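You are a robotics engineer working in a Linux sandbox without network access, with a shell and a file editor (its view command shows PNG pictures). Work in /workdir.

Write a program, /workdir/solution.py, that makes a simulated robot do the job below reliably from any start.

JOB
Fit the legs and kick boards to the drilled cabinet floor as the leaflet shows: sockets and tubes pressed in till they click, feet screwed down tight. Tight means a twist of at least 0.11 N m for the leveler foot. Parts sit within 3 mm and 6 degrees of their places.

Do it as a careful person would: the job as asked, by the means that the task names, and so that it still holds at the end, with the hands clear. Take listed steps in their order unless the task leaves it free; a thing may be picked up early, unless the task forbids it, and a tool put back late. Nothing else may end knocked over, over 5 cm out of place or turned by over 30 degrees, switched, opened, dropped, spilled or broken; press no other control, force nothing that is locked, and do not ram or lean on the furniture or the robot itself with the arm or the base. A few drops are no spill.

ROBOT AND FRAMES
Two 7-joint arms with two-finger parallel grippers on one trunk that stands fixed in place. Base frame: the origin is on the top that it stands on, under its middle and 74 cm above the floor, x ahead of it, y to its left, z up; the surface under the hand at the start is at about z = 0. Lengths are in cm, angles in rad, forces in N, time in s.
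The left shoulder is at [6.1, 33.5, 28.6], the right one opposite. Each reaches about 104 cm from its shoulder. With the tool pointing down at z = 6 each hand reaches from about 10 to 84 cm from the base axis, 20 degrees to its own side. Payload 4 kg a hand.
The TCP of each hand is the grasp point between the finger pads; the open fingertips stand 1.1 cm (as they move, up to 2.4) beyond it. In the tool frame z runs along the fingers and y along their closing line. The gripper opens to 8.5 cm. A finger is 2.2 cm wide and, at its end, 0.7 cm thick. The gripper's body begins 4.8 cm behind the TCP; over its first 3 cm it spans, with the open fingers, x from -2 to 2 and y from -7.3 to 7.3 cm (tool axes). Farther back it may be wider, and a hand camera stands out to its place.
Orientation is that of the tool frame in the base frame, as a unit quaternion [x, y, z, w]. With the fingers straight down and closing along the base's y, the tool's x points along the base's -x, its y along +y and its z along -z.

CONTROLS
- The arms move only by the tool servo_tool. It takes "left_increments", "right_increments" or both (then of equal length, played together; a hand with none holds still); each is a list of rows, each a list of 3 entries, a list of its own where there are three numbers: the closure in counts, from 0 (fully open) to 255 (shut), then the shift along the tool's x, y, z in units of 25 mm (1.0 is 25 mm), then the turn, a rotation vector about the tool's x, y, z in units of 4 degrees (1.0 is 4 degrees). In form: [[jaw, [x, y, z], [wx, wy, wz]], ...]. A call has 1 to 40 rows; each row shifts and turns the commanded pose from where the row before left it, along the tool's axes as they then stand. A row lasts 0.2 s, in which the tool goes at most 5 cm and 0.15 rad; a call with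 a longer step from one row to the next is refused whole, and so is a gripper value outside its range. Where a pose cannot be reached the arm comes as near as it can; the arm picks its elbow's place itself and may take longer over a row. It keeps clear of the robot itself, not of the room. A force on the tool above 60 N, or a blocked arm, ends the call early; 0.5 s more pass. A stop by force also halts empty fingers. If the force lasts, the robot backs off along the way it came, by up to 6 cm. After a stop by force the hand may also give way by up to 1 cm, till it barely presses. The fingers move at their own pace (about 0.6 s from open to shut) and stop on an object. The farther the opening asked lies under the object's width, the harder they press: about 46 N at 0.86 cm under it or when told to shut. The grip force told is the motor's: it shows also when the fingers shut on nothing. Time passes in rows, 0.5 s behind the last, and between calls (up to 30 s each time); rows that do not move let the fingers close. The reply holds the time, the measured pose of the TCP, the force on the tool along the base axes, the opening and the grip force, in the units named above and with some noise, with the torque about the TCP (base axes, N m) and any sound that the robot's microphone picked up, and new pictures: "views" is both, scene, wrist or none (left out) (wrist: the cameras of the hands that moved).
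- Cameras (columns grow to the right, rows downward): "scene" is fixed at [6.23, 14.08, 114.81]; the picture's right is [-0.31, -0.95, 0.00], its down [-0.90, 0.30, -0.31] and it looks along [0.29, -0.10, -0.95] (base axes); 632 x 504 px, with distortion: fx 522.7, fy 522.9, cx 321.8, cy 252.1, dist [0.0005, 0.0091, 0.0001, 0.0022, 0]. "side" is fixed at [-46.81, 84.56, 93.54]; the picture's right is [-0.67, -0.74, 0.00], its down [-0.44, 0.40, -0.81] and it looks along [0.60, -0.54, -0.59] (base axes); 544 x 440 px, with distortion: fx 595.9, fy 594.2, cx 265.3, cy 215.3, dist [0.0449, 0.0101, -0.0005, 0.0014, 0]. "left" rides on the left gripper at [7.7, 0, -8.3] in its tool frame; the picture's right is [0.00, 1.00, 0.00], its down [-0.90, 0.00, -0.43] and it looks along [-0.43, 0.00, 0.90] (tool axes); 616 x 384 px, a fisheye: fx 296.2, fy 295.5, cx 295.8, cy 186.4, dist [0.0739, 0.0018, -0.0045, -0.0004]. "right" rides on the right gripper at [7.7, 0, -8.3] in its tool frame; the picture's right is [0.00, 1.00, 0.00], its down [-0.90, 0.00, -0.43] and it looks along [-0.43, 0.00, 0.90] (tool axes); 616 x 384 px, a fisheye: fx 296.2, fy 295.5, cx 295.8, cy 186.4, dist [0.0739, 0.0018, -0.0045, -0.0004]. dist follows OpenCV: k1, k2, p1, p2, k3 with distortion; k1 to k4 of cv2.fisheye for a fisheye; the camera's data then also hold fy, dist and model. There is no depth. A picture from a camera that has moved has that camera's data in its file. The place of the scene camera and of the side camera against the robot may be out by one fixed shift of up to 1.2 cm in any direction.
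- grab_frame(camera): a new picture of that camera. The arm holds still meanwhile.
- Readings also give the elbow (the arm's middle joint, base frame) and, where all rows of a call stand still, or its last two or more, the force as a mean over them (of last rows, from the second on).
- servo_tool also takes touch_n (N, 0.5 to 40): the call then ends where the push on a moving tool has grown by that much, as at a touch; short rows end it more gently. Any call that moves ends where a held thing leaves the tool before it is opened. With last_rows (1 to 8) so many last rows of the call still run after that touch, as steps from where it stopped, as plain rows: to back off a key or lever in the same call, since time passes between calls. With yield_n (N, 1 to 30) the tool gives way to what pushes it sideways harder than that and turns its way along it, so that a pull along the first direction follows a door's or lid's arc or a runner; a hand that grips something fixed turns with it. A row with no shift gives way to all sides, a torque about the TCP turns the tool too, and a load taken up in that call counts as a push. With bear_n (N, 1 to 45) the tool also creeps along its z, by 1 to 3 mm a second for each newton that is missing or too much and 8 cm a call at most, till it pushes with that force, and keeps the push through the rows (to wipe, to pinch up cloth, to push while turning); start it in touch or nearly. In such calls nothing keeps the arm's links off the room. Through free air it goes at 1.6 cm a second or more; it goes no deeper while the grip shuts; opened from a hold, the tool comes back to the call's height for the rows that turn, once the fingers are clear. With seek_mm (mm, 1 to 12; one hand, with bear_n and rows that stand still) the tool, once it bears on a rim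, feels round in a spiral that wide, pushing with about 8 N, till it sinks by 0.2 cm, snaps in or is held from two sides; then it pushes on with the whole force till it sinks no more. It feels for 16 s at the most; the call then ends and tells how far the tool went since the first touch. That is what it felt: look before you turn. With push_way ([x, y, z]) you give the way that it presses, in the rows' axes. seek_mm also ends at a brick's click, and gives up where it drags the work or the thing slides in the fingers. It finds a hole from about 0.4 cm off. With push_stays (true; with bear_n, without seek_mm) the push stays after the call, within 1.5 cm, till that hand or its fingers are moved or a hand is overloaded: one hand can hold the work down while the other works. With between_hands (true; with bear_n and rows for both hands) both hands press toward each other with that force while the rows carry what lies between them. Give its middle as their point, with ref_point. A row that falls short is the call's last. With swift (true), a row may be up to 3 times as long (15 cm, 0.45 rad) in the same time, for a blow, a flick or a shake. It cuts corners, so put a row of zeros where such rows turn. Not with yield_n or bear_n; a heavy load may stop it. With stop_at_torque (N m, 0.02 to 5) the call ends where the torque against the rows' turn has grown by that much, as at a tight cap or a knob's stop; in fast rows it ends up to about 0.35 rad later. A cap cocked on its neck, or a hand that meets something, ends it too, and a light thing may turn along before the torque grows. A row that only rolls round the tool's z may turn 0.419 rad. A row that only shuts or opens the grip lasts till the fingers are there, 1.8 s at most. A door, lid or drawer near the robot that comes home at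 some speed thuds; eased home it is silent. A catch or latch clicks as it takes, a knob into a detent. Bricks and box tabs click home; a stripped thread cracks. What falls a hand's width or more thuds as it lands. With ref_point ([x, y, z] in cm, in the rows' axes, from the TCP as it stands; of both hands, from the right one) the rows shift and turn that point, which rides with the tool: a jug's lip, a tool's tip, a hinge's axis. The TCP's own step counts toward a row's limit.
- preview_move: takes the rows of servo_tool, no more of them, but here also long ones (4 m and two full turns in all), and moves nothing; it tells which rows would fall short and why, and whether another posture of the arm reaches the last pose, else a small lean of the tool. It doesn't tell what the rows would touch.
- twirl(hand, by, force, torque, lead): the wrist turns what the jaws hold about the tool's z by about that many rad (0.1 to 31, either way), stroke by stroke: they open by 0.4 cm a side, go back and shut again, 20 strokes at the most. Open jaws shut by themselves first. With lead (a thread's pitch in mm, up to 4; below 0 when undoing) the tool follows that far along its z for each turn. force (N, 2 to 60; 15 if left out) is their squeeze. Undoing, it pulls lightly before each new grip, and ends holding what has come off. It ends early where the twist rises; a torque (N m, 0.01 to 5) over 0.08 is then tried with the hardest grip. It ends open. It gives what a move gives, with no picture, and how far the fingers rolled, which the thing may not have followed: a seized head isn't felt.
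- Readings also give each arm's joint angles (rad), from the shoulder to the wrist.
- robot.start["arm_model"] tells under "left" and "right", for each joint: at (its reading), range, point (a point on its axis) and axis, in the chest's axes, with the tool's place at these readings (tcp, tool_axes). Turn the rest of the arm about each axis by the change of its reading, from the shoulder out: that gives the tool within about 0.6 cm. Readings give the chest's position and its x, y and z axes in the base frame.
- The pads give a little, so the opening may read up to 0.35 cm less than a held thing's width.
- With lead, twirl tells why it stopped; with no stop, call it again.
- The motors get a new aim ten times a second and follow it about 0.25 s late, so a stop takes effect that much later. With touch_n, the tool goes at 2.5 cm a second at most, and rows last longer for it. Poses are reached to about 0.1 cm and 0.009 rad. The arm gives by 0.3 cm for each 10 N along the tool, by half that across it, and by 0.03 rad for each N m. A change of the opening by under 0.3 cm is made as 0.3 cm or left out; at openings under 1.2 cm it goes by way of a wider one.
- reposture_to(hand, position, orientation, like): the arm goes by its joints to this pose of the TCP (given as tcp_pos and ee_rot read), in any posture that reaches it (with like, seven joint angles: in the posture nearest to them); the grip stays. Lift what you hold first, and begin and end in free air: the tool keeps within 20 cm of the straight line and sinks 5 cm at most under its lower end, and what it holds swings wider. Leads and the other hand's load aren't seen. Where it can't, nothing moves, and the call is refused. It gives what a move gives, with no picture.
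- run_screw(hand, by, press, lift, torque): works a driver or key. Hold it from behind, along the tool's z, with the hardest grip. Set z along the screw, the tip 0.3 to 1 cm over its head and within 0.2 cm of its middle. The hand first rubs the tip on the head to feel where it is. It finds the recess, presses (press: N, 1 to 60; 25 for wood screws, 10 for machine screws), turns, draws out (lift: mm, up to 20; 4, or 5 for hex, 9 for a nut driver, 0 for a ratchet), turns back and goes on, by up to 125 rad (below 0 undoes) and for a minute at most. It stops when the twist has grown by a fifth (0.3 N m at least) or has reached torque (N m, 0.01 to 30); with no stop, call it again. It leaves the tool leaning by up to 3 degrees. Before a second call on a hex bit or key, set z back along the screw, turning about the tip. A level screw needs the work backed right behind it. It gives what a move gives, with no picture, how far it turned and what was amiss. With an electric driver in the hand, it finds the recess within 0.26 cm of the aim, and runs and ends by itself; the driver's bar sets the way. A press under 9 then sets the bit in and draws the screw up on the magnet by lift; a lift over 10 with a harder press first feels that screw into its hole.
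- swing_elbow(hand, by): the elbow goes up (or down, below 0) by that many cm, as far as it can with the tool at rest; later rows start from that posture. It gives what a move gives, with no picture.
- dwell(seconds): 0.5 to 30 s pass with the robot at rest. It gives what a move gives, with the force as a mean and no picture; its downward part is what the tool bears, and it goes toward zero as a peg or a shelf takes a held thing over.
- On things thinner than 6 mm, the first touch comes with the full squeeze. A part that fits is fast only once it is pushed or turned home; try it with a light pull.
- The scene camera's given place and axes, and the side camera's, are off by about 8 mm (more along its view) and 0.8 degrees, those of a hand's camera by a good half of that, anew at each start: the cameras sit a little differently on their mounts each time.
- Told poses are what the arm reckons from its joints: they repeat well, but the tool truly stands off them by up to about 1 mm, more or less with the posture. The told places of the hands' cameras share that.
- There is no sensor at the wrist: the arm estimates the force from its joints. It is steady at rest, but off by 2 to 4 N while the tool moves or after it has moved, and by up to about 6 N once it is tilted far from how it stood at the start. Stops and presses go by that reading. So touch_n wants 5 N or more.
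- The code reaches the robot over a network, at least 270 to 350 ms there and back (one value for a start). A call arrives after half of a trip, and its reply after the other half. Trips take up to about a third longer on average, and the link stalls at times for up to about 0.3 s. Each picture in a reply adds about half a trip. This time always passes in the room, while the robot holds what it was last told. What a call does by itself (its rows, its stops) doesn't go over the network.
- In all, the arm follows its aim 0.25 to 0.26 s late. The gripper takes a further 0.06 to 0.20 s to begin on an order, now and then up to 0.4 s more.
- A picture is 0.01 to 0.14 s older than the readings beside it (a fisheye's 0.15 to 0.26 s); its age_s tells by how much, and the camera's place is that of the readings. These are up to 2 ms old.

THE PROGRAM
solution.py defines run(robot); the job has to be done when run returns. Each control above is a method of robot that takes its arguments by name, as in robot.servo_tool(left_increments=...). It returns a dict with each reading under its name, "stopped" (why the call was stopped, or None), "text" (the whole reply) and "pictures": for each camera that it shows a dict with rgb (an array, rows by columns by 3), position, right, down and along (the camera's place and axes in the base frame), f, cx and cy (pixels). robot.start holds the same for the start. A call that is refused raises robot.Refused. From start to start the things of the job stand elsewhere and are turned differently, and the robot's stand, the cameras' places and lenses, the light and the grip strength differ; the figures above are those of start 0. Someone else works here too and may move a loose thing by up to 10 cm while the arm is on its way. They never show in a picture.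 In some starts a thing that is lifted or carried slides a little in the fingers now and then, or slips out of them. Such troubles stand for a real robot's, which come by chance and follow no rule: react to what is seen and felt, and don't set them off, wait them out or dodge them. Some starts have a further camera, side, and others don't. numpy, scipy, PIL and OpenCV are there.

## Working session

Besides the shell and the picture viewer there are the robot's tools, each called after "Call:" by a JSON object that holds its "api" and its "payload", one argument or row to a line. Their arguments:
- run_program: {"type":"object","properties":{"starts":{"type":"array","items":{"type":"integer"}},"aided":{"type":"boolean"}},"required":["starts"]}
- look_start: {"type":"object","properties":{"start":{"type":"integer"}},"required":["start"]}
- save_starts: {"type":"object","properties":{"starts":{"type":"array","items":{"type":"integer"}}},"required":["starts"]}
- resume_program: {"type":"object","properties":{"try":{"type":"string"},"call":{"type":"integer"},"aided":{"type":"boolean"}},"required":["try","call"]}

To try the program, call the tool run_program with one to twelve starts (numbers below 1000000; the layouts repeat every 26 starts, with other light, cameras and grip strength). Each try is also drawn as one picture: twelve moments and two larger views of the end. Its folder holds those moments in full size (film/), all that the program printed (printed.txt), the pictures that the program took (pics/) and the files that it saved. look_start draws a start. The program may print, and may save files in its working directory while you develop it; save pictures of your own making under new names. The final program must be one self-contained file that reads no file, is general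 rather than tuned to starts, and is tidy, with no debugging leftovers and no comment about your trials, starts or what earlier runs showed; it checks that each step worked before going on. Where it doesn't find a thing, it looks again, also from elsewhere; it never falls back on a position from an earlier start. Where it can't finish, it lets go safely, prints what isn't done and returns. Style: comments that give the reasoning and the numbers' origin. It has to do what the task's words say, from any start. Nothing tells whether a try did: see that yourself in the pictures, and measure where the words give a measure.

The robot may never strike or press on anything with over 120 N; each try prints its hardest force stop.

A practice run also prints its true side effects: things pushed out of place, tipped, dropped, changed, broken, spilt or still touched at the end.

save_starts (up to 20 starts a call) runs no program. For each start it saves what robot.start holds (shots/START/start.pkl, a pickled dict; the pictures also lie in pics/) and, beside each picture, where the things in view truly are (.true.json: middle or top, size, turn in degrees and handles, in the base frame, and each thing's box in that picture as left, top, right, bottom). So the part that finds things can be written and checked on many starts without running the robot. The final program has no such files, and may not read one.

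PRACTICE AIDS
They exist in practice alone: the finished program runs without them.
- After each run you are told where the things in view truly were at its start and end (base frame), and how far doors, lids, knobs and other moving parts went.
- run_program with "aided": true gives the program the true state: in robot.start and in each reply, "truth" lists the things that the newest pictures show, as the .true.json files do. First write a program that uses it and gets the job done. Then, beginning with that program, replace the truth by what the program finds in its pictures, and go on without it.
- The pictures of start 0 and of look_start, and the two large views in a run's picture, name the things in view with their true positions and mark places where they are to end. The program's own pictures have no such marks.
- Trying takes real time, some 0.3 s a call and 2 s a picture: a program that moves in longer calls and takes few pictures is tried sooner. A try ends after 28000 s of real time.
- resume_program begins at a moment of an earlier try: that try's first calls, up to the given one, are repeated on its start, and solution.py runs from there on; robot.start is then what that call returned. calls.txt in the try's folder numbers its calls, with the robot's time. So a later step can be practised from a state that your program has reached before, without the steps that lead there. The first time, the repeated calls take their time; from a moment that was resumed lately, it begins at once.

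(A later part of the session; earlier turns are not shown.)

View /workdir/v/a.png

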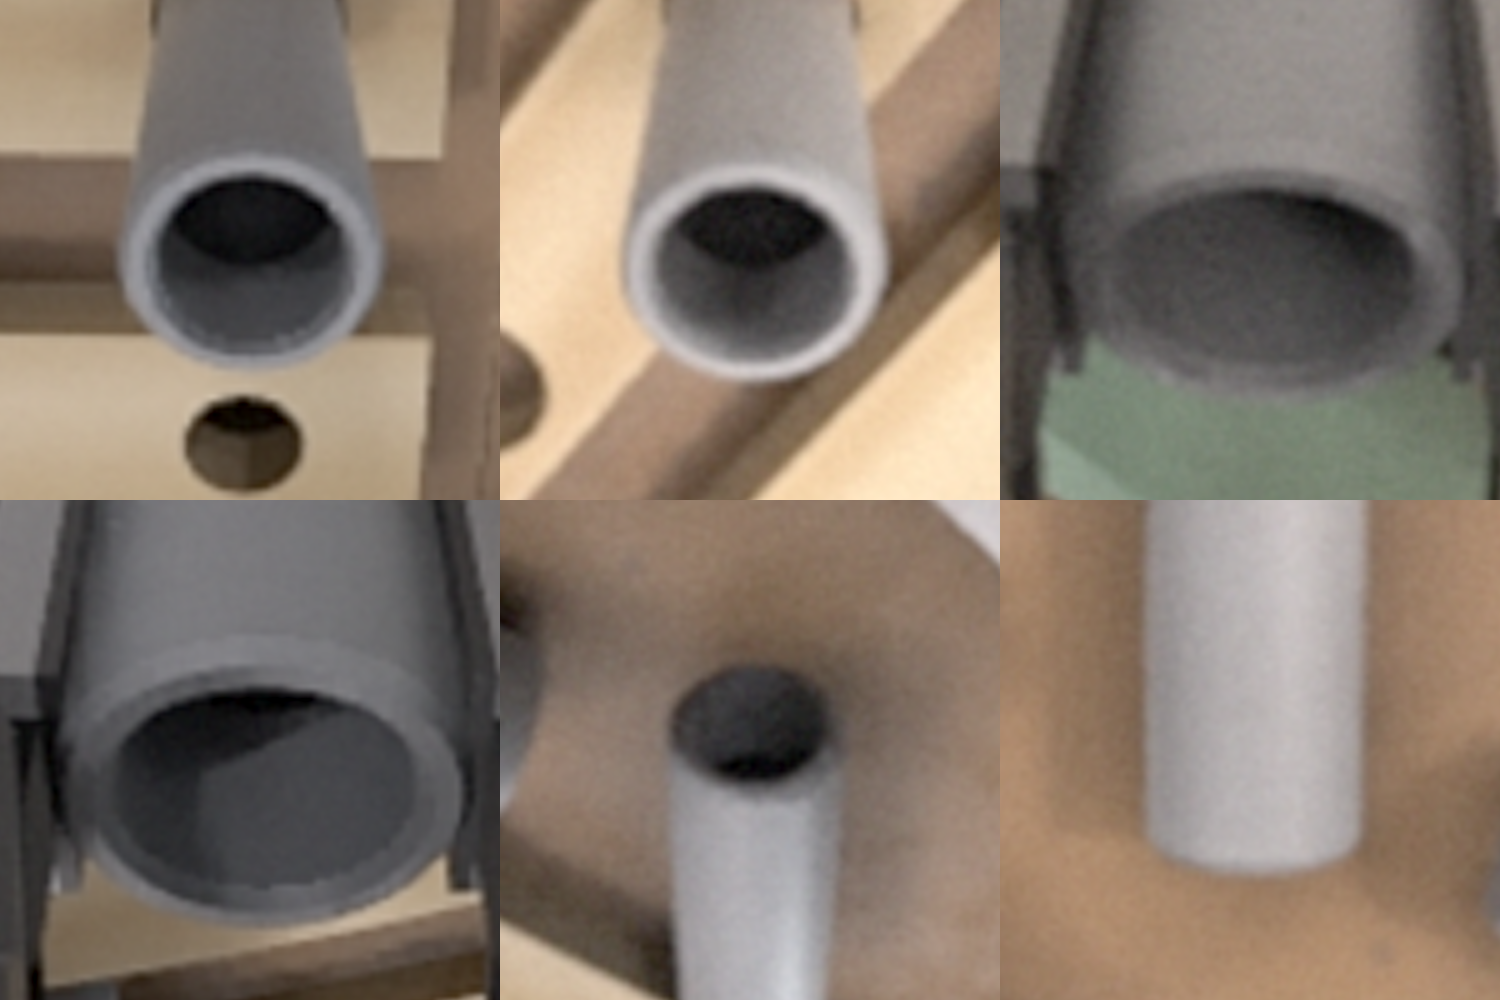

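```bash
cd /workdir && ls && cat build.sh && wc -l src/*.py dev.py devlib.py && cat src/p0*.py src/p1*.py src/p2*.py
```

```text
__pycache__
build.sh
cam.py
collect.py
core.py
dev
dev.py
devlib.py
kin.py
layouts.py
mont.py
pics
rect.py
runs
shots
solution.py
src
start0
survey.py
survey2.py
v
xlib.py
#!/bin/sh
cd /workdir; cat src/p*.py > core.py; python3 -c "import core"
   15 src/p0_head.py
  234 src/p1_shapes.py
  118 src/p2_arm.py
  388 src/p3_vision.py
  235 src/p4_motion.py
  144 src/p5_plan.py
  373 src/p6_job.py
   91 dev.py
   69 devlib.py
 1667 total
"""Fit legs and kick boards to a drilled cabinet floor with a two-armed robot.

The leaflet's order is kept: sockets, tubes, long board, corner connector, short board, feet.
Lengths are in cm, angles in rad, forces in N; poses are 4 x 4 matrices in the base frame.
"""
import functools
import itertools
import math
from collections import namedtuple

import cv2
import numpy as np
from scipy.sparse.csgraph import dijkstra
from scipy.spatial.transform import Rotation


# ======================================================================== poses and solids

X, Y, Z = np.eye(3)
DEG = math.pi / 180


def shift(v):
    """The pose(s) that shift by v."""
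    v = np.asarray(v, float)
    pose = np.tile(np.eye(4), v.shape[:-1] + (1, 1))
    pose[..., :3, 3] = v
    return pose


def turn(axis, angle):
    """The pose(s) that turn about a unit axis through the origin."""
    k = np.cross(np.eye(3), axis)
    angle = np.asarray(angle, float)[..., None, None]
    pose = np.tile(np.eye(4), angle.shape[:-2] + (1, 1))
    pose[..., :3, :3] += np.sin(angle) * k + (1 - np.cos(angle)) * (k @ k)
    return pose


def twist(shift_and_rotvec):
    """The pose of a shift and a rotation vector."""
    pose = shift(shift_and_rotvec[:3])
    pose[:3, :3] = Rotation.from_rotvec(shift_and_rotvec[3:]).as_matrix()
    return pose


def flat(x, y, yaw, z=0.0):
    return shift([x, y, z]) @ turn(Z, yaw)


def inv(pose):
    return np.linalg.inv(pose)


def place(pose):
    return pose[..., :3, 3]


def heading(pose):
    return math.atan2(pose[1, 0], pose[0, 0])


def carry(pose, points):
    """Points (n x 3) under a pose or under each of several."""
    return np.asarray(points) @ np.swapaxes(pose[..., :3, :3], -1, -2) + pose[..., None, :3, 3]


def length(v):
    return np.linalg.norm(v, axis=-1)


def unit(v):
    return v / np.maximum(length(v), 1e-9)[..., None]


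def apart(a, b):
    """Distance and angle between two poses."""
    return length(place(a) - place(b)), Rotation.from_matrix(a[:3, :3].T @ b[:3, :3]).magnitude()


def between(a, b, share):
    """The pose at that share of the straight way from a to b."""
    rotvec = Rotation.from_matrix(a[:3, :3].T @ b[:3, :3]).as_rotvec()
    return shift(share * (place(b) - place(a))) @ a @ twist([0, 0, 0, *(share * rotvec)])


class Solid(namedtuple("Solid", "pose half round")):
    """A box or (round) a cylinder along its z, by its middle and half sizes."""

    def moved(self, pose):
        return Solid(pose @ self.pose, self.half, self.round)

    def grown(self, by):
        return Solid(self.pose, self.half + by, self.round)

    def distance(self, points):
        """Signed distance of points from the surface."""
        local = np.abs((points - place(self.pose)) @ self.pose[:3, :3])
        if self.round:
            over = np.stack([np.hypot(local[:, 0], local[:, 1]), local[:, 2]], 1) - self.half[1:]
        else:
            over = local - self.half
        return length(np.maximum(over, 0)) + np.minimum(over.max(1), 0)

    def hides(self, eye, points):
        """Which points the solid hides from the eye."""
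        o = (eye - place(self.pose)) @ self.pose[:3, :3]
        d = (points - eye) @ self.pose[:3, :3] + 1e-9
        a, b = (-self.half - o) / d, (self.half - o) / d
        enter, leave = np.minimum(a, b).max(1), np.maximum(a, b).min(1)
        if self.round:
            dd = d[:, 0] ** 2 + d[:, 1] ** 2
            middle = -(d[:, :2] @ o[:2]) / dd
            chord = np.sqrt(np.maximum(middle ** 2 - (o[:2] @ o[:2] - self.half[0] ** 2) / dd, 0))
            enter, leave = np.maximum(enter, middle - chord), np.minimum(leave, middle + chord)
        return (enter < leave) & (enter < 1) & (leave > 0)

    def pieces(self):
        """The solid cut into pieces that are short enough to look straight in a fisheye picture."""
        counts = np.ceil(self.half / 5).astype(int)
        if self.round:
            counts[:2] = 1
        half = self.half / counts
        return [Solid(self.pose @ shift((2 * np.array(index) + 1) * half - self.half), half, self.round)
                for index in np.ndindex(*counts)]

    def corners(self):
        """Points whose hull is the solid."""
        if self.round:
            around = np.arange(16) * math.pi / 8
            local = [(math.cos(a), math.sin(a), z) for z in (-1, 1) for a in around]
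        else:
            local = list(itertools.product((-1, 1), repeat=3))
        return carry(self.pose, local * self.half)


def box(x0, x1, y0, y1, z0, z1):
    low, high = np.array([x0, y0, z0], float), np.array([x1, y1, z1], float)
    return Solid(shift((low + high) / 2), np.abs(high - low) / 2, False)


def cylinder(radius, z0, z1, x=0.0, y=0.0):
    return Solid(shift([x, y, (z0 + z1) / 2]), np.array([radius, radius, (z1 - z0) / 2]), True)


def gaps(points, radii, solids, far=3.0):
    """The least gap, up to `far`, between each set of balls (n x m x 3) and the solids."""
    points, radii = points.reshape(-1, 3), np.broadcast_to(radii, points.shape[:-1])
    count, radii = radii.shape, radii.ravel()
    gap = np.full(len(points), far)
    x, y, low = points[:, 0].copy(), points[:, 1].copy(), points[:, 2] - radii - far
    for solid in solids:
        extent = np.abs(solid.pose[:3, :3]) @ solid.half
        middle = place(solid.pose)
        near = np.flatnonzero(low < middle[2] + extent[2])
        near = near[np.abs(y[near] - middle[1]) < extent[1] + far + radii[near]]
        near = near[np.abs(x[near] - middle[0]) < extent[0] + far + radii[near]]
        if len(near):
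            gap[near] = np.minimum(gap[near], solid.distance(points[near]) - radii[near])
    return gap.reshape(count).min(-1)


# ======================================================================== the kit and the bench
# Sizes were measured in calibrated hand-camera pictures and by touch. Each part's origin lies in
# the middle of the end that goes down, with z up as the part is fitted.

FLOOR_TOP = 1.8
HOLES = [(-9.5, -7.5), (9.5, -7.5), (-9.5, 7.5), (9.5, 7.5)]    # the front is the floor's -y side
CLIP_OUT = 3.9                       # from a board's middle plane to the axes of its clips
CLIPS = {"long board": ((-10.6, 8.4), 3.4, 4.6), "short board": ((-6.4, 8.6), 4.8, 6.0)}   # x, z, z


def board_shape(kind, half_length):
    along, z0, z1 = CLIPS[kind]
    return ([box(-half_length, half_length, -0.6, 0.6, 0, 9)]
            + [box(x - 0.75, x + 0.75, 0.6, CLIP_OUT - 1.7, z0, z1) for x in along]
            + [cylinder(1.85, z0, z1, x, CLIP_OUT) for x in along])


SHAPES = {
    "floor": [box(-15, 15, -13, 13, 0, FLOOR_TOP)],
    "socket": [cylinder(0.7, 0, 1.2), cylinder(2.8, 1.2, 1.6), cylinder(1.88, 1.6, 4.2)],
    "tube": [cylinder(1.4, 0, 9.1)],
    "foot": [cylinder(0.9, 0, 2.0), cylinder(2.4, 2.0, 3.4)],
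    "long board": board_shape("long board", 13.6),
    "short board": board_shape("short board", 11.6),
    # A square core with two channels, open toward +x and +y, between fins.
    "connector": [box(-0.9, 0.9, -0.9, 0.9, 0, 9),
                  box(0.9, 1.7, -0.9, -0.7, 0, 9), box(0.9, 1.7, 0.7, 0.9, 0, 9),
                  box(-0.9, -0.7, 0.9, 1.7, 0, 9), box(0.7, 0.9, 0.9, 1.7, 0, 9)],
    "racks": [box(-16, 16, y - 2.25, y + 2.25, 0, top) for y, top in ((8, 1.4), (0, 1.4), (-7.5, 1.8))],
    # The leaflet leans back from its lower edge (the origin) on a stand behind it.
    "leaflet": [box(0, 31.2, -21, 21, -0.1, 0.1).moved(turn(Y, -60 * DEG)), box(0, 17, -21, 21, 0, 0.2)],
}
ROUND = ("socket", "tube", "foot")
BOARDS = ("long board", "short board")
BORES = {"socket": (1.5, 4.2), "tube": (1.02, 9.1)}            # radius and height of the open end

# The places in the floor's frame, as the leaflet's view from above has them.
CORNER = (HOLES[0][0] - CLIP_OUT, HOLES[0][1] - CLIP_OUT)
SEATS = {
    "socket": [shift([x, y, 0.6]) for x, y in HOLES],
    "tube": [shift([x, y, 2.3]) for x, y in HOLES],
    "foot": [shift([x, y, 9.8]) for x, y in HOLES],
    "long board": [flat(1.1, CORNER[1], 0, FLOOR_TOP)],
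    "short board": [flat(CORNER[0], 1.1, -math.pi / 2, FLOOR_TOP)],
    "connector": [flat(*CORNER, 0, FLOOR_TOP)],
}

# The robot's camera post (foot, plate, leaning pole) and the two columns that carry the arms.
POST = [cylinder(5.3, 0, 7), cylinder(4, 7, 11), box(-13, 8, -3.2, 3.2, 9, 13),
        cylinder(2.4, 0, 100).moved(shift([0, 0, 11]) @ turn(Y, -15.5 * DEG))]
COLUMNS = {side: [cylinder(4.9, 0, 28, 6, y), box(-1, 6, y - 3.6, y + 3.6, 0, 9)]
           for side, y in (("left", 33), ("right", -33))}


class Thing:
    """A part or a piece of furniture; a fitted part has a seat, its pose in the floor's frame."""

    def __init__(self, kind, pose, seat=None):
        self.kind, self.pose, self.seat = kind, pose, seat
        self.score = 0.0             # how well it matched the pictures
        self.checked = False         # of a tube: its open end is known

    def solids(self):
        return [solid.moved(self.pose) for solid in SHAPES[self.kind]]

    def middle(self):
        return place(self.pose @ shift([0, 0, height(self.kind) / 2]))


def height(kind):
    return max(solid.pose[2, 3] + solid.half[2] for solid in SHAPES[kind])


def balls(kind):
    """Small balls all over a part, to check its way while it is carried."""
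    points = []
    for solid in SHAPES[kind]:
        steps = [np.linspace(-h, h, 2 + int(h)) for h in solid.half]
        if solid.round:
            around = np.arange(8) * math.pi / 4
            local = [(solid.half[0] * math.cos(a), solid.half[0] * math.sin(a), z)
                     for a in around for z in steps[2]]
        else:
            local = list(itertools.product(*steps))
        points.append(carry(solid.pose, local))
    return np.vstack(points)


# ======================================================================== the robot's geometry

FULL_OPENING = 8.5
DOWN = turn(Y, math.pi)              # fingers down, the camera on the side of -x
# The hand camera in the tool frame: x to the picture's right, y down it, z along the view.
CAMERA = shift([7.7, 0, -8.3]) @ turn(Y, -math.asin(0.43)) @ turn(Z, math.pi / 2)


def tip_reach(opening):
    """How far the fingertips stand beyond the TCP: they swing on 5.67 cm links (fitted to touches)."""
    return math.sqrt(5.67 ** 2 - (max(opening, 1.1) / 2 - 0.55) ** 2) - 3.2


def pad_balls(opening):
    """The finger pads (2.2 x 0.7 x 3.8 cm) in the tool frame, as rows of x, y, z, radius."""
    y, tip = opening / 2, tip_reach(opening)
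    one = [(x, y + 0.35, tip - back, 0.35) for x in (-0.75, 0, 0.75) for back in (0.35, 1.1, 2.0, 3.0)]
    one += [(x, y + out, tip, 0) for x in (-1.1, 1.1) for out in (0, 0.7)]
    return np.vstack([one, np.multiply(one, [1, -1, 1, 1])])


def body_balls(opening):
    """The rest of the hand likewise: links, palm, hand camera and the wrist's sensor housing."""
    y, tip = opening / 2, tip_reach(opening)
    knuckle, root = np.array([y + 2.2, tip - 5.0]), np.array([5.2 + y / 4, -8.4])
    hinge, pivot = np.array([y + 0.7, tip - 4.6]), np.array([1.3, -7.6])
    one = [(0, y + 0.65, tip - 2.6, 0.7)]
    one += [(x, y + 1.1, tip - 3.8, 0.9) for x in (-0.5, 0.5)]
    one += [(x, *(knuckle + s * (root - knuckle)), 1.1) for x in (-0.5, 0.5) for s in (0, 0.35, 0.7, 1)]
    one += [(x, *(hinge + s * (pivot - hinge)), 1.0) for x in (-1, 1) for s in (0, 0.4, 0.8)]
    one += [(0, 2.0, -8.6, 2.6), (0, 4.2, -8.8, 1.7), (6.2, 2.8, -18.2, 2.2)]
    middle = [(0, 0, -10.8, 4.0), (0, 0, -14, 4.2), (5, 0, -11.5, 1.8), (8.2, 0, -9.4, 3.0),
              (6.2, 0, -18.2, 2.4)]
    return np.vstack([one, np.multiply(one, [1, -1, 1, 1]), middle])


class Chain:
    """One arm's kinematics, from the model that the robot tells."""

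    def __init__(self, start, side):
        model, chest = start["arm_model"][side], np.array(start["chest position"])
        self.limits = np.array(model["range"])
        self.axes, self.points = unit(np.array(model["axis"])), np.array(model["point"]) + chest
        self.tool = shift(np.array(model["tcp"]) + chest)
        self.tool[:3, :3] = Rotation.from_matrix(np.transpose(model["tool_axes"])).as_matrix()
        # Refer all to zero readings, where the arm stands straight up with axes along z and y.
        self.tool, self.points, self.axes = self.forward(-np.array(model["at"]))
        self.signs = np.sign(self.axes.sum(1))

    def forward(self, q):
        """The tool's pose, and a point and the axis of each joint."""
        q = np.asarray(q, float)
        link = np.tile(np.eye(4), q.shape[:-1] + (1, 1))
        points, axes = [], []
        for i, (point, axis) in enumerate(zip(self.points, self.axes)):
            points.append(link[..., :3, :3] @ point + place(link))
            axes.append(link[..., :3, :3] @ axis)
            link = link @ turn(axis, q[..., i])
            link[..., :3, 3] = points[-1] - link[..., :3, :3] @ point
        return link @ self.tool, np.stack(points, -2), np.stack(axes, -2)

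    def follow(self, q, pose, steps=3):
        """Joints for a nearby pose by the least change, as the robot's servo finds them."""
        for _ in range(steps):
            tool, points, axes = self.forward(q)
            lever = np.cross(axes, place(tool)[..., None, :] - points)
            rows = np.concatenate([lever / 30, axes], -1)      # 30 cm count as much as 1 rad
            off = pose[..., :3, :3] @ np.swapaxes(tool[..., :3, :3], -1, -2)
            spin = (off - np.swapaxes(off, -1, -2))[..., [2, 0, 1], [1, 2, 0]] / 2
            error = np.concatenate([(place(pose) - place(tool)) / 30, spin], -1)[..., None]
            q = q + (rows @ np.linalg.solve(np.swapaxes(rows, -1, -2) @ rows + 1e-3 * np.eye(6), error))[..., 0]
        return q

    def postures(self, poses):
        """Joints (n x 14 x 7) for n tool poses: seven leans of the elbow, the wrist bent either way.

        The closed form is that of a ball shoulder and a ball wrist; NaN where there is none.
        """
        upper, fore = self.points[3, 2] - self.points[1, 2], self.points[5, 2] - self.points[3, 2]
        shoulder = np.array([*self.points[0, :2], self.points[1, 2]])
        aside = self.points[2, 1] - self.points[0, 1], self.points[4, 1] - self.points[2, 1]
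        wrist = (place(poses) - (self.tool[2, 3] - self.points[5, 2]) * poses[:, :3, 2] - shoulder)[:, None]
        q3 = np.array([0, -0.5, 0.5, -1.0, 1.0, -1.5, 1.5]) + 0 * wrist[..., 0]
        sideways = 0.0
        with np.errstate(invalid="ignore"):
            for _ in range(3):      # the links' small side offsets, by iteration
                square = (wrist ** 2).sum(-1) - aside[1] ** 2 - 2 * aside[0] * sideways + aside[0] ** 2
                q4 = np.arccos((square - upper ** 2 - fore ** 2) / (2 * upper * fore)) + 0 * q3
                sideways = fore * np.sin(q4) * np.sin(q3) + aside[1] * np.cos(q3) + aside[0]
            ahead = fore * np.sin(q4) * np.cos(q3) - aside[1] * np.sin(q3)
            out = np.sqrt(wrist[..., 0] ** 2 + wrist[..., 1] ** 2 - sideways ** 2)
            q1 = np.arctan2(wrist[..., 1], wrist[..., 0]) - np.arctan2(sideways, out)
            q2 = np.arctan2(out, wrist[..., 2]) - np.arctan2(ahead, upper + fore * np.cos(q4))
            arm = turn(Z, q1) @ turn(Y, q2) @ turn(Z, q3) @ turn(Y, q4)
            rest = np.swapaxes(arm[..., :3, :3], -1, -2) @ poses[:, None, :3, :3] @ self.tool[:3, :3].T
            q5, q6 = np.arctan2(rest[..., 1, 2], rest[..., 0, 2]), np.arccos(rest[..., 2, 2])
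            q7 = np.arctan2(rest[..., 2, 1], -rest[..., 2, 0])
            q = np.concatenate([np.stack([q1, q2, q3, q4, q5, q6, q7], -1),
                                np.stack([q1, q2, q3, q4, q5 + math.pi, -q6, q7 + math.pi], -1)], 1)
            return (q * self.signs + math.pi) % (2 * math.pi) - math.pi

    def room(self, q):
        """How far the joint nearest to its end is from it."""
        return np.minimum(q - self.limits[:, 0], self.limits[:, 1] - q).min(-1)

    # Balls along the links, as shares of the way from one joint's point to another's.
    LINKS = np.array([(1, 3, 0, 7.0), (1, 3, 0.2, 6.3), (1, 3, 0.4, 5.3), (1, 3, 0.6, 5.3), (1, 3, 0.8, 6.3),
                      (3, 5, 0, 7.0), (3, 5, 0.22, 5.8), (3, 5, 0.44, 4.6), (3, 5, 0.63, 4.6),
                      (3, 5, 0.82, 5.2), (5, 6, 0, 5.8), (5, 6, 0.3, 5.0), (5, 6, 0.58, 4.3),
                      (5, 6, 0.82, 4.3)])

    def link_balls(self, q):
        """Middles and radii of the balls that cover the arm from the shoulder to the hand."""
        points = self.forward(q)[1]
        a, b = points[..., self.LINKS[:, 0].astype(int), :], points[..., self.LINKS[:, 1].astype(int), :]
        return a + self.LINKS[:, 2:3] * (b - a), self.LINKS[:, 3]
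```

```bash
cd /workdir && cat src/p3*.py
```

```text
# ======================================================================== pictures

# Ranges of warmth, greenness and lightness against the table's, as measured on the things: all that is
# grey, black or white lies 0.5 below the table in warmth, the blue label 1.1.
GREY = ((-0.75, -0.27), (-1, 0.03))
TINTS = {"socket": (*GREY, (-9, 0.0)), "foot": (*GREY, (-1.3, 0.15)), "tube": (*GREY, (-0.5, 0.8)),
         "connector": (*GREY, (-0.1, 9)), "floor": ((-9, -0.27), (-1, 0.03), (0.1, 9)),
         "label": ((-9, -0.75), (-1, 1), (-0.8, 9)), "leaflet": ((-9, -0.22), (-1, 1), (-0.5, 9)),
         "racks": ((-0.25, 9), (0.025, 1), (0.05, 9)), "table": ((-0.2, 9), (-1, 1), (-9, 9)),
         "clip": (*GREY, (-9, 0.2)),
         **{board: ((-9, -0.25), (0.05, 1), (-9, 9)) for board in BOARDS}}

CELL = 0.5
CELLS = np.stack(np.meshgrid(np.arange(-25, 90, CELL), np.arange(-130, 90, CELL), indexing="ij"), -1)


class View:
    """A hand camera's picture, with the robot as it stood then."""

    def __init__(self, picture, arm, arms):
        self.arm, self.rgb = arm, picture["rgb"].astype(np.float32)
        self.told = shift(picture["position"])
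        self.told[:3, :3] = Rotation.from_matrix(
            np.transpose([picture["right"], picture["down"], picture["along"]])).as_matrix()
        self.focal = np.array([picture["f"], picture["fy"]])
        self.centre, self.bend = np.array([picture["cx"], picture["cy"]]), np.array(picture["dist"])
        # How far off the robot is in each pixel; the own finger pads are drawn exactly.
        self.depth = np.full(self.rgb.shape[:2], 999, np.float32)
        self.depth[-28:] = 0                     # the palm
        y, tip = arm.width / 2, tip_reach(arm.width)
        self.pads = [box(-1.2, 1.2, s * (y - 0.08), s * (y + 0.85), tip - 4.2, tip + 0.1).moved(arm.tool)
                     for s in (-1, 1)]
        for other in arms:
            middles, radii = other.balls()
            for middle, radius in zip(middles, radii):
                if other is not arm or radius > 0.5:
                    self.paint_ball(middle, radius + (0.15 if radius < 3 else 0.5))
        for solid in POST + COLUMNS["left"] + COLUMNS["right"]:
            for piece in solid.pieces():
                self.paint(self.depth, piece.grown(0.3))
        # Colours are logarithms of ratios, which shadows hardly change, and are taken against the
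        # table's: that is the commonest warm colour in the middle of the bench.
        red, green, blue = np.moveaxis(np.log(cv2.GaussianBlur(self.rgb, (0, 0), 0.8) + 8), 2, 0)
        colours = np.dstack([red - blue, green - (red + blue) / 2, (red + green + blue) / 3])
        pixels = self.pixels(np.dstack([CELLS, 0 * CELLS[..., 0]])[length(CELLS - [30, 0]) < 45])[None, ::3]
        bench = self.sample(colours, pixels)[0][self.sample(self.depth, pixels)[0] == 999]
        bench = bench[bench[:, 0] > 0.2]
        colours -= np.median(bench, 0) if len(bench) > 20 else (0.5, 0, 4.5)
        self.warm, self.green, light = np.moveaxis(colours, 2, 0)
        bare = (self.warm > -0.15).astype(np.float32)
        self.light = light - cv2.blur(light * bare, (91, 91)) / (cv2.blur(bare, (91, 91)) + 0.1)
        self.tints = {}

    @property
    def pose(self):
        return self.told @ self.arm.mount

    def pixels(self, points):
        """Where points show, by OpenCV's fisheye model."""
        local = (points - place(self.pose)) @ self.pose[:3, :3]
        out = np.maximum(np.hypot(local[..., 0], local[..., 1]), 1e-9)
        angle = np.minimum(np.arctan2(out, local[..., 2]), 1.5)
        bent = angle * np.polyval([*self.bend[::-1], 1], angle ** 2)
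        return local[..., :2] * (bent / out)[..., None] * self.focal + self.centre

    def sample(self, image, pixels, outside=0.0):
        """The image's values at pixels (n x m x 2)."""
        return cv2.remap(image, pixels.astype(np.float32), None, cv2.INTER_LINEAR,
                         borderValue=(outside,) * 4)

    def tint(self, kind):
        """How well each pixel has the kind's colour, from 0 to 1."""
        if kind not in self.tints:
            ranges = zip((self.warm, self.green, self.light), TINTS[kind], (0.15, 0.04, 0.3))
            self.tints[kind] = np.prod([np.clip(0.5 + np.minimum(image - low, high - image) / soft, 0, 1)
                                        for image, (low, high), soft in ranges], 0)
        return self.tints[kind]

    def paint_outline(self, depth, points, distance):
        pixels = self.pixels(points)
        if ((points - place(self.pose)) @ self.pose[:3, 2]).min() > 0:
            layer = np.full_like(depth, 999)
            cv2.fillConvexPoly(layer, cv2.convexHull(np.round(pixels).astype(np.int32)), float(distance))
            np.minimum(depth, layer, out=depth)

    def paint(self, depth, solid):
        """Enter a solid in a map of depths, at the distance of its middle."""
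        self.paint_outline(depth, solid.corners(), length(place(solid.pose) - place(self.pose)))

    def paint_ball(self, middle, radius):
        ray = middle - place(self.pose)
        distance = length(ray)
        if distance > 1.1 * radius:
            across = unit(np.cross(ray, self.pose[:3, 0] + 0.01))
            around = np.arange(12)[:, None] * math.pi / 6
            ring = np.cos(around) * across + np.sin(around) * np.cross(unit(ray), across)
            self.paint_outline(self.depth, middle + ring * radius / math.sqrt(1 - (radius / distance) ** 2),
                               distance - radius)

    def shows(self, points, solids):
        """Which points are in the picture and hidden neither by the robot nor by the solids."""
        eye, pixels = place(self.pose), self.pixels(points)
        seen = self.sample(self.depth, np.round(pixels)[None])[0] > length(points - eye)
        seen &= (pixels > 2).all(1) & (pixels < np.array(self.depth.shape[::-1]) - 3).all(1)
        middle = points.mean(0)
        spread, ray = length(points - middle).max(), middle - eye
        for solid in solids + self.pads:
            offset = place(solid.pose) - eye
            aside = offset - np.clip(offset @ ray / (ray @ ray), 0, 1) * ray
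            if seen.any() and length(aside) < spread + length(solid.half):
                seen &= ~solid.hides(eye, points)
        return seen


# ---------------------------------------------------------------- coarse search by colour

def evidence(kind, views, known, heights):
    """For each height a map over the table: the share of the views that show the kind's colour there."""
    total, weight = np.zeros((2, len(heights), *CELLS.shape[:2]), np.float32)
    for view in views:
        depth, tint = view.depth.copy(), view.tint(kind)
        for solid in view.pads + [piece for solid in known for piece in solid.pieces()]:
            view.paint(depth, solid)
        for i, z in enumerate(heights):
            points = np.dstack([CELLS, np.full(CELLS.shape[:2], z)])
            pixels, distance = view.pixels(points), length(points - place(view.pose))
            # Near views count more; what is known is neither a find nor the bare table.
            sharp = (view.sample(depth, np.round(pixels)) > distance + 3) * (45 / distance) ** 3
            total[i] += sharp * view.sample(tint, pixels)
            weight[i] += sharp
    return total / (weight + 0.1)


def guesses(kind, rest, yaws, views, known, count, where=True):
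    """The likeliest poses of a kind in one way of resting: its colour inside, none just around it."""
    solids = Thing(kind, rest).solids()
    corners = np.vstack([solid.corners() for solid in solids])
    top, reach = corners[:, 2].max(), int((length(corners[:, :2]).max() + 2) / CELL)
    heights = {"connector": [top - 0.3], "leaflet": [0.1]}.get(
        kind, [top - 1] if top < 5 else [0.3 * top, 0.8 * top])
    maps = evidence(kind, views, known, heights)
    steps = np.arange(-reach, reach + 1) * CELL
    best, best_yaw = np.full((2, *CELLS.shape[:2]), -9.0)
    for yaw in yaws:
        score = 0
        for z, chart in zip(heights, maps):
            points = carry(turn(Z, -yaw), np.stack(np.meshgrid(steps, steps, z, indexing="ij"), -1).reshape(-1, 3))
            distance = np.min([solid.distance(points) for solid in solids], 0).reshape(len(steps), -1)
            inside, around = distance < 0, (distance > 0.8) & (distance < 2)
            score = score + cv2.filter2D(chart, -1, inside / inside.sum() - 0.6 * around / around.sum())
        best_yaw[score > best] = yaw
        best = np.maximum(best, score)
    poses, best = [], np.where(where, best, -9)
    for _ in range(count):
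        cell = np.unravel_index(best.argmax(), best.shape)
        if best[cell] < 0.2 * len(heights):
            break
        poses.append(flat(*CELLS[cell], best_yaw[cell]) @ rest)
        best[length(CELLS - CELLS[cell]) < max(3, 0.4 * reach * CELL)] = -9
    return poses


# ---------------------------------------------------------------- exact poses from edges

# Circles that show as edges besides those of the solids.
MARKS = {"floor": [cylinder(0.72, FLOOR_TOP, FLOOR_TOP, x, y) for x, y in HOLES],
         **{kind: [cylinder(radius, z, z)] for kind, (radius, z) in BORES.items()}}


@functools.cache
def creases(kind):
    """Points on a kind's fixed edges, and the edges' directions."""
    points, ways = [], []
    for solid in SHAPES[kind] + MARKS.get(kind, []):
        if solid.round:
            around = np.arange(24) * math.pi / 12
            ring = np.c_[np.cos(around), np.sin(around), 0 * around]
            for z in {-solid.half[2], solid.half[2]}:
                points.append(carry(solid.pose, ring * solid.half[0] + z * Z))
                ways.append(np.cross(Z, ring) @ solid.pose[:3, :3].T)
            continue
        for axis, a, b in itertools.product(range(3), (-1, 1), (-1, 1)):
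            # The connector's long sides mirror the table and are faint; its ends tell more.
            count = min(round(4 * math.sqrt(solid.half[axis])), 3 if kind == "connector" else 99)
            along = (np.arange(count) + 0.5) / count * 2 - 1
            local = np.roll(np.c_[along, a + 0 * along, b + 0 * along], axis, 1)
            points.append(carry(solid.pose, local * solid.half))
            ways.append(np.tile(solid.pose[:3, axis], (count, 1)))
    points, ways = np.vstack(points), np.vstack(ways)
    if kind == "connector":         # where two of its solids join flush there is no edge
        first = np.roll(ways, 1, 1)
        filled = sum(np.min([solid.distance(points + 0.03 * (a * first + b * np.cross(ways, first)))
                             for solid in SHAPES[kind]], 0) < 0 for a in (-1, 1) for b in (-1, 1))
        return points[filled % 2 == 1], ways[filled % 2 == 1]
    there = (points[:, 1] < CLIP_OUT + 0.9) | (kind not in BOARDS)      # the clips are open behind
    return points[there], ways[there]


def outline(thing, eye):
    """The creases of a thing, and the lines where its cylinders turn away from the eye."""
    points, ways = creases(thing.kind)
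    points, ways = [carry(thing.pose, points)], [ways @ thing.pose[:3, :3].T]
    for solid in thing.solids():
        x, y, _ = carry(inv(solid.pose), [eye])[0]
        radius, count = solid.half[0], int(solid.half[2] * 3)
        if solid.round and count and math.hypot(x, y) > radius:
            for sign in (-1, 1):
                angle = math.atan2(y, x) + sign * math.acos(radius / math.hypot(x, y))
                along = ((np.arange(count) + 0.5) / count * 2 - 1) * solid.half[2]
                points.append(carry(solid.pose, along[:, None] * Z + radius * turn(Z, angle)[:3, 0]))
                ways.append(np.tile(solid.pose[:3, 2], (count, 1)))
    return np.vstack(points), np.vstack(ways)


Edges = namedtuple("Edges", "points pull miss strength")


def edges(thing, view, solids, reach):
    """Look for the thing's edges up to `reach` pixels from where they should show.

    Gives the points, the pixels that each moves across its edge per cm of shift (pull), the pixels
    by which the edge was found off (miss), and how clear it is, from 0 to 1.
    """
    points, ways = outline(thing, place(view.pose))
    seen = view.shows(points, solids + [solid.grown(-0.04) for solid in thing.solids()])
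    points, ways = points[seen], ways[seen]
    if not len(points):
        return Edges(points, points, np.zeros(0), np.zeros(0))
    pixels = view.pixels(points)
    slope = (view.pixels(points[:, None] + 0.01 * np.eye(3)) - pixels[:, None]) / 0.01
    along = unit(np.einsum("ni,nij->nj", ways, slope))
    across = along[:, ::-1] * [-1, 1]
    steps = np.arange(-2 * reach - 4, 2 * reach + 5) / 2
    line = pixels[:, None] + steps[:, None] * across[:, None]
    colours = np.mean([view.sample(view.rgb, line + k * along[:, None]) for k in (-1, 0, 1)], 0)
    step = length(colours[:, 3:] - colours[:, :-3])
    contrast = step / ((colours[:, 3:] + colours[:, :-3]).mean(2) / 2 + 25)
    steps = (steps[3:] + steps[:-3])[1:-1] / 2
    before, here, after = step[:, :-2], step[:, 1:-1], step[:, 2:]
    clear = np.clip(contrast[:, 1:-1] / 0.2 - 0.25, 0, 1) * ((here >= before) & (here > after))
    rows = np.arange(len(points))
    best = ((clear + 0.5 * contrast[:, 1:-1] * (clear > 0)) * np.exp(-(steps / reach) ** 2)).argmax(1)
    before, here, after = before[rows, best], here[rows, best], after[rows, best]
    miss = steps[best] + np.clip(0.25 * (after - before) / np.maximum(2 * here - before - after, 1e-6), -0.5, 0.5)
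    return Edges(points, np.einsum("nij,nj->ni", slope, across), miss, clear[rows, best])


def levers(found, frame):
    """Pixels of miss per unit of shift and of turn along the axes of a frame."""
    return np.c_[found.pull @ frame[:3, :3], np.cross(found.points - place(frame), found.pull) @ frame[:3, :3]]


def fit(thing, views, solids, spread, frame=None, reach=6, mounts=(), riders=()):
    """Move a thing onto its edges in the views; its riders go along, and their edges count too.

    `spread` is how far it may be off in shift and turn along the frame's axes (the base's, about its
    middle, if none is given). The camera mounts of the arms given are fitted with it. Gives the share
    of its edges that then show where they should.
    """
    frame = shift(thing.middle()) if frame is None else frame
    group = {member: member.pose for member in (thing, *riders)}
    starts = [arm.mount for arm in mounts]
    spread = np.concatenate([spread] + [[0.6] * 3 + [0.012] * 3] * len(mounts)) + 1e-6
    change = np.zeros(len(spread))

    def cover(member):
        return solids + [solid for other in group if other is not member for solid in other.solids()]

    for reach in [max(2, round(reach * share)) for share in (1, 1, 0.7, 0.5, 0.35, 0.2, 0.2)]:
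        rows, misses, weights = [], [], []
        for view, member in itertools.product(views, group):
            found = edges(member, view, cover(member), reach)
            rows.append(np.hstack([levers(found, frame)]
                                  + [-levers(found, view.pose) * (arm is view.arm) for arm in mounts]))
            misses.append(found.miss)
            weights.append(found.strength)
        rows, misses, weights = np.vstack(rows), np.concatenate(misses), np.concatenate(weights)
        step = np.zeros(len(spread))
        for _ in range(4):          # least squares in which far edges lose their say
            weighed = rows.T * weights / (1 + ((misses - rows @ step) / (0.3 * reach)) ** 2) ** 2
            step = np.linalg.solve(weighed @ rows + np.diag(spread ** -2.0), weighed @ misses - change / spread ** 2)
        change += step
        for member, start in group.items():
            member.pose = frame @ twist(change[:6]) @ inv(frame) @ start
        for i, arm in enumerate(mounts):
            arm.mount = starts[i] @ twist(change[6 * i + 6:6 * i + 12])
    return support(thing, views, cover(thing))


def support(thing, views, solids):
    """The share of a thing's edges that show within about a pixel of their places."""
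    found = [edges(thing, view, solids, 2) for view in views]
    return (sum((f.strength * np.exp(-(f.miss / 1.2) ** 2)).sum() for f in found)
            / (sum(len(f.miss) for f in found) + 5))


# ---------------------------------------------------------------- finding things

def resting(kind, tilt, axis=Y):
    """The pose of a kind that lies on the table with its middle over the origin, tilted by degrees."""
    pose = turn(axis, tilt * DEG) @ shift([0, 0, -height(kind) / 2])
    return shift([0, 0, -min(solid.corners()[:, 2].min() for solid in Thing(kind, pose).solids())]) @ pose


def spun(pose, kind, count):
    """A pose turned about the upright through the thing's middle, in `count` equal steps."""
    middle = shift(Thing(kind, pose).middle())
    return list(middle @ turn(Z, np.arange(count) * 2 * math.pi / count) @ inv(middle) @ pose)


def best_views(thing, views, solids, count=6):
    """The views that show most of a thing from nearest by."""
    points = carry(thing.pose, balls(thing.kind))
    worth = [view.shows(points, solids).mean() / length(thing.middle() - place(view.pose)) ** 2 for view in views]
    return [views[i] for i in np.argsort(worth)[::-1][:count] if worth[i] > 0]


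def shade(points, views, solids, image):
    """The mean of image(view) at the points, in all views that show them."""
    values = [view.sample(image(view), view.pixels(points)[None])[0][view.shows(points, solids)] for view in views]
    return np.concatenate(values).sum() / max(1, sum(map(len, values)))


def colouring(thing, views, solids):
    """How well the thing has its kind's colour, from 0 to 1."""
    body = max(thing.solids(), key=lambda solid: solid.half.prod())
    points = carry(body.pose, list(itertools.product((-0.55, 0, 0.55), repeat=3)) * body.half)
    if thing.kind == "connector":    # only its upper face does not mirror the table
        points[:, 2] = body.corners()[:, 2].max()
    match = shade(points, views, solids, lambda view: view.tint(thing.kind))
    if thing.kind in BOARDS:         # the grey stems of its clips tell which way it faces
        stems = np.array([place(stem.pose @ shift([x, y, stem.half[2]]))
                          for stem in thing.solids()[1:3] for x in (-0.3, 0.3) for y in (0, 0.5)])
        match *= 0.5 + 0.5 * shade(stems, views, solids + [body], lambda view: view.tint("clip"))
    return match


def settle(kind, poses, views, solids, reach=6):
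    """The best fit of a kind from several first poses at about one place, as a thing with a score."""
    things = [Thing(kind, pose) for pose in poses]
    views = best_views(things[0], views, solids)
    for thing in things:
        # Round parts wobble on their narrow ends by up to 6 degrees.
        spread = [1, 1, 0.15, 0.06, 0.06, 0.3] if kind in ROUND else [1, 1, 0.05, 0, 0, 0.3]
        thing.score = fit(thing, views, solids, spread, reach=reach) * colouring(thing, views, solids) if views else 0
    return max(things, key=lambda thing: thing.score)


def variants(thing):
    """Poses at a thing's place that look much alike in a coarse search."""
    if thing.kind == "socket":       # it stands on its peg, or leans on peg and flange
        leaning = shift(thing.middle() * [1, 1, 0]) @ resting("socket", 29)
        return [shift(thing.middle() - [0, 0, 2.1])] + spun(leaning, "socket", 6)
    return spun(thing.pose, thing.kind, {"connector": 12, "tube": 1, "foot": 1}.get(thing.kind, 2))


def overlap(a, b):
    points = carry(a.pose, balls(a.kind))
    points += 0.35 * (a.middle() - points)
    return min(solid.distance(points).min() for solid in b.solids()) < -0.1


def search(kinds, views, solids):
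    """The best things for a list of kinds (one each), of which none stands in another."""
    table = cv2.blur(evidence("table", views, solids, [0])[0], (25, 25)) > 0.35     # over 12 cm each way
    found = []
    for kind in set(kinds):
        for tilt, step in RESTS[kind]:
            yaws = np.arange(0, 180, step) * DEG
            for pose in guesses(kind, resting(kind, tilt), yaws, views, solids, 2 * kinds.count(kind) + 6,
                                table | (kind in BOARDS)):
                thing = settle(kind, [pose], views, solids, 6 if kind in ROUND else 10)
                if thing.score > (0.08 if kind in BOARDS else 0.2):
                    found.append(max(thing, settle(kind, variants(thing), views, solids), key=lambda t: t.score))
    chosen, wanted = [], list(kinds)
    for thing in sorted(found, key=lambda t: -t.score):
        if thing.kind in wanted and thing.score > 0.25 and not any(overlap(thing, other) for other in chosen):
            chosen.append(thing)
            wanted.remove(thing.kind)
    if chosen and wanted:            # what stands close beside a find shows better once that is known
        chosen += search(wanted, views, solids + [solid for thing in chosen for solid in thing.solids()])
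    return chosen


RESTS = {"socket": [(0, 180)], "foot": [(0, 180)], "tube": [(0, 180), (90, 10)], "connector": [(0, 180)],
         **{kind: [(0, 5)] for kind in BOARDS}}
```

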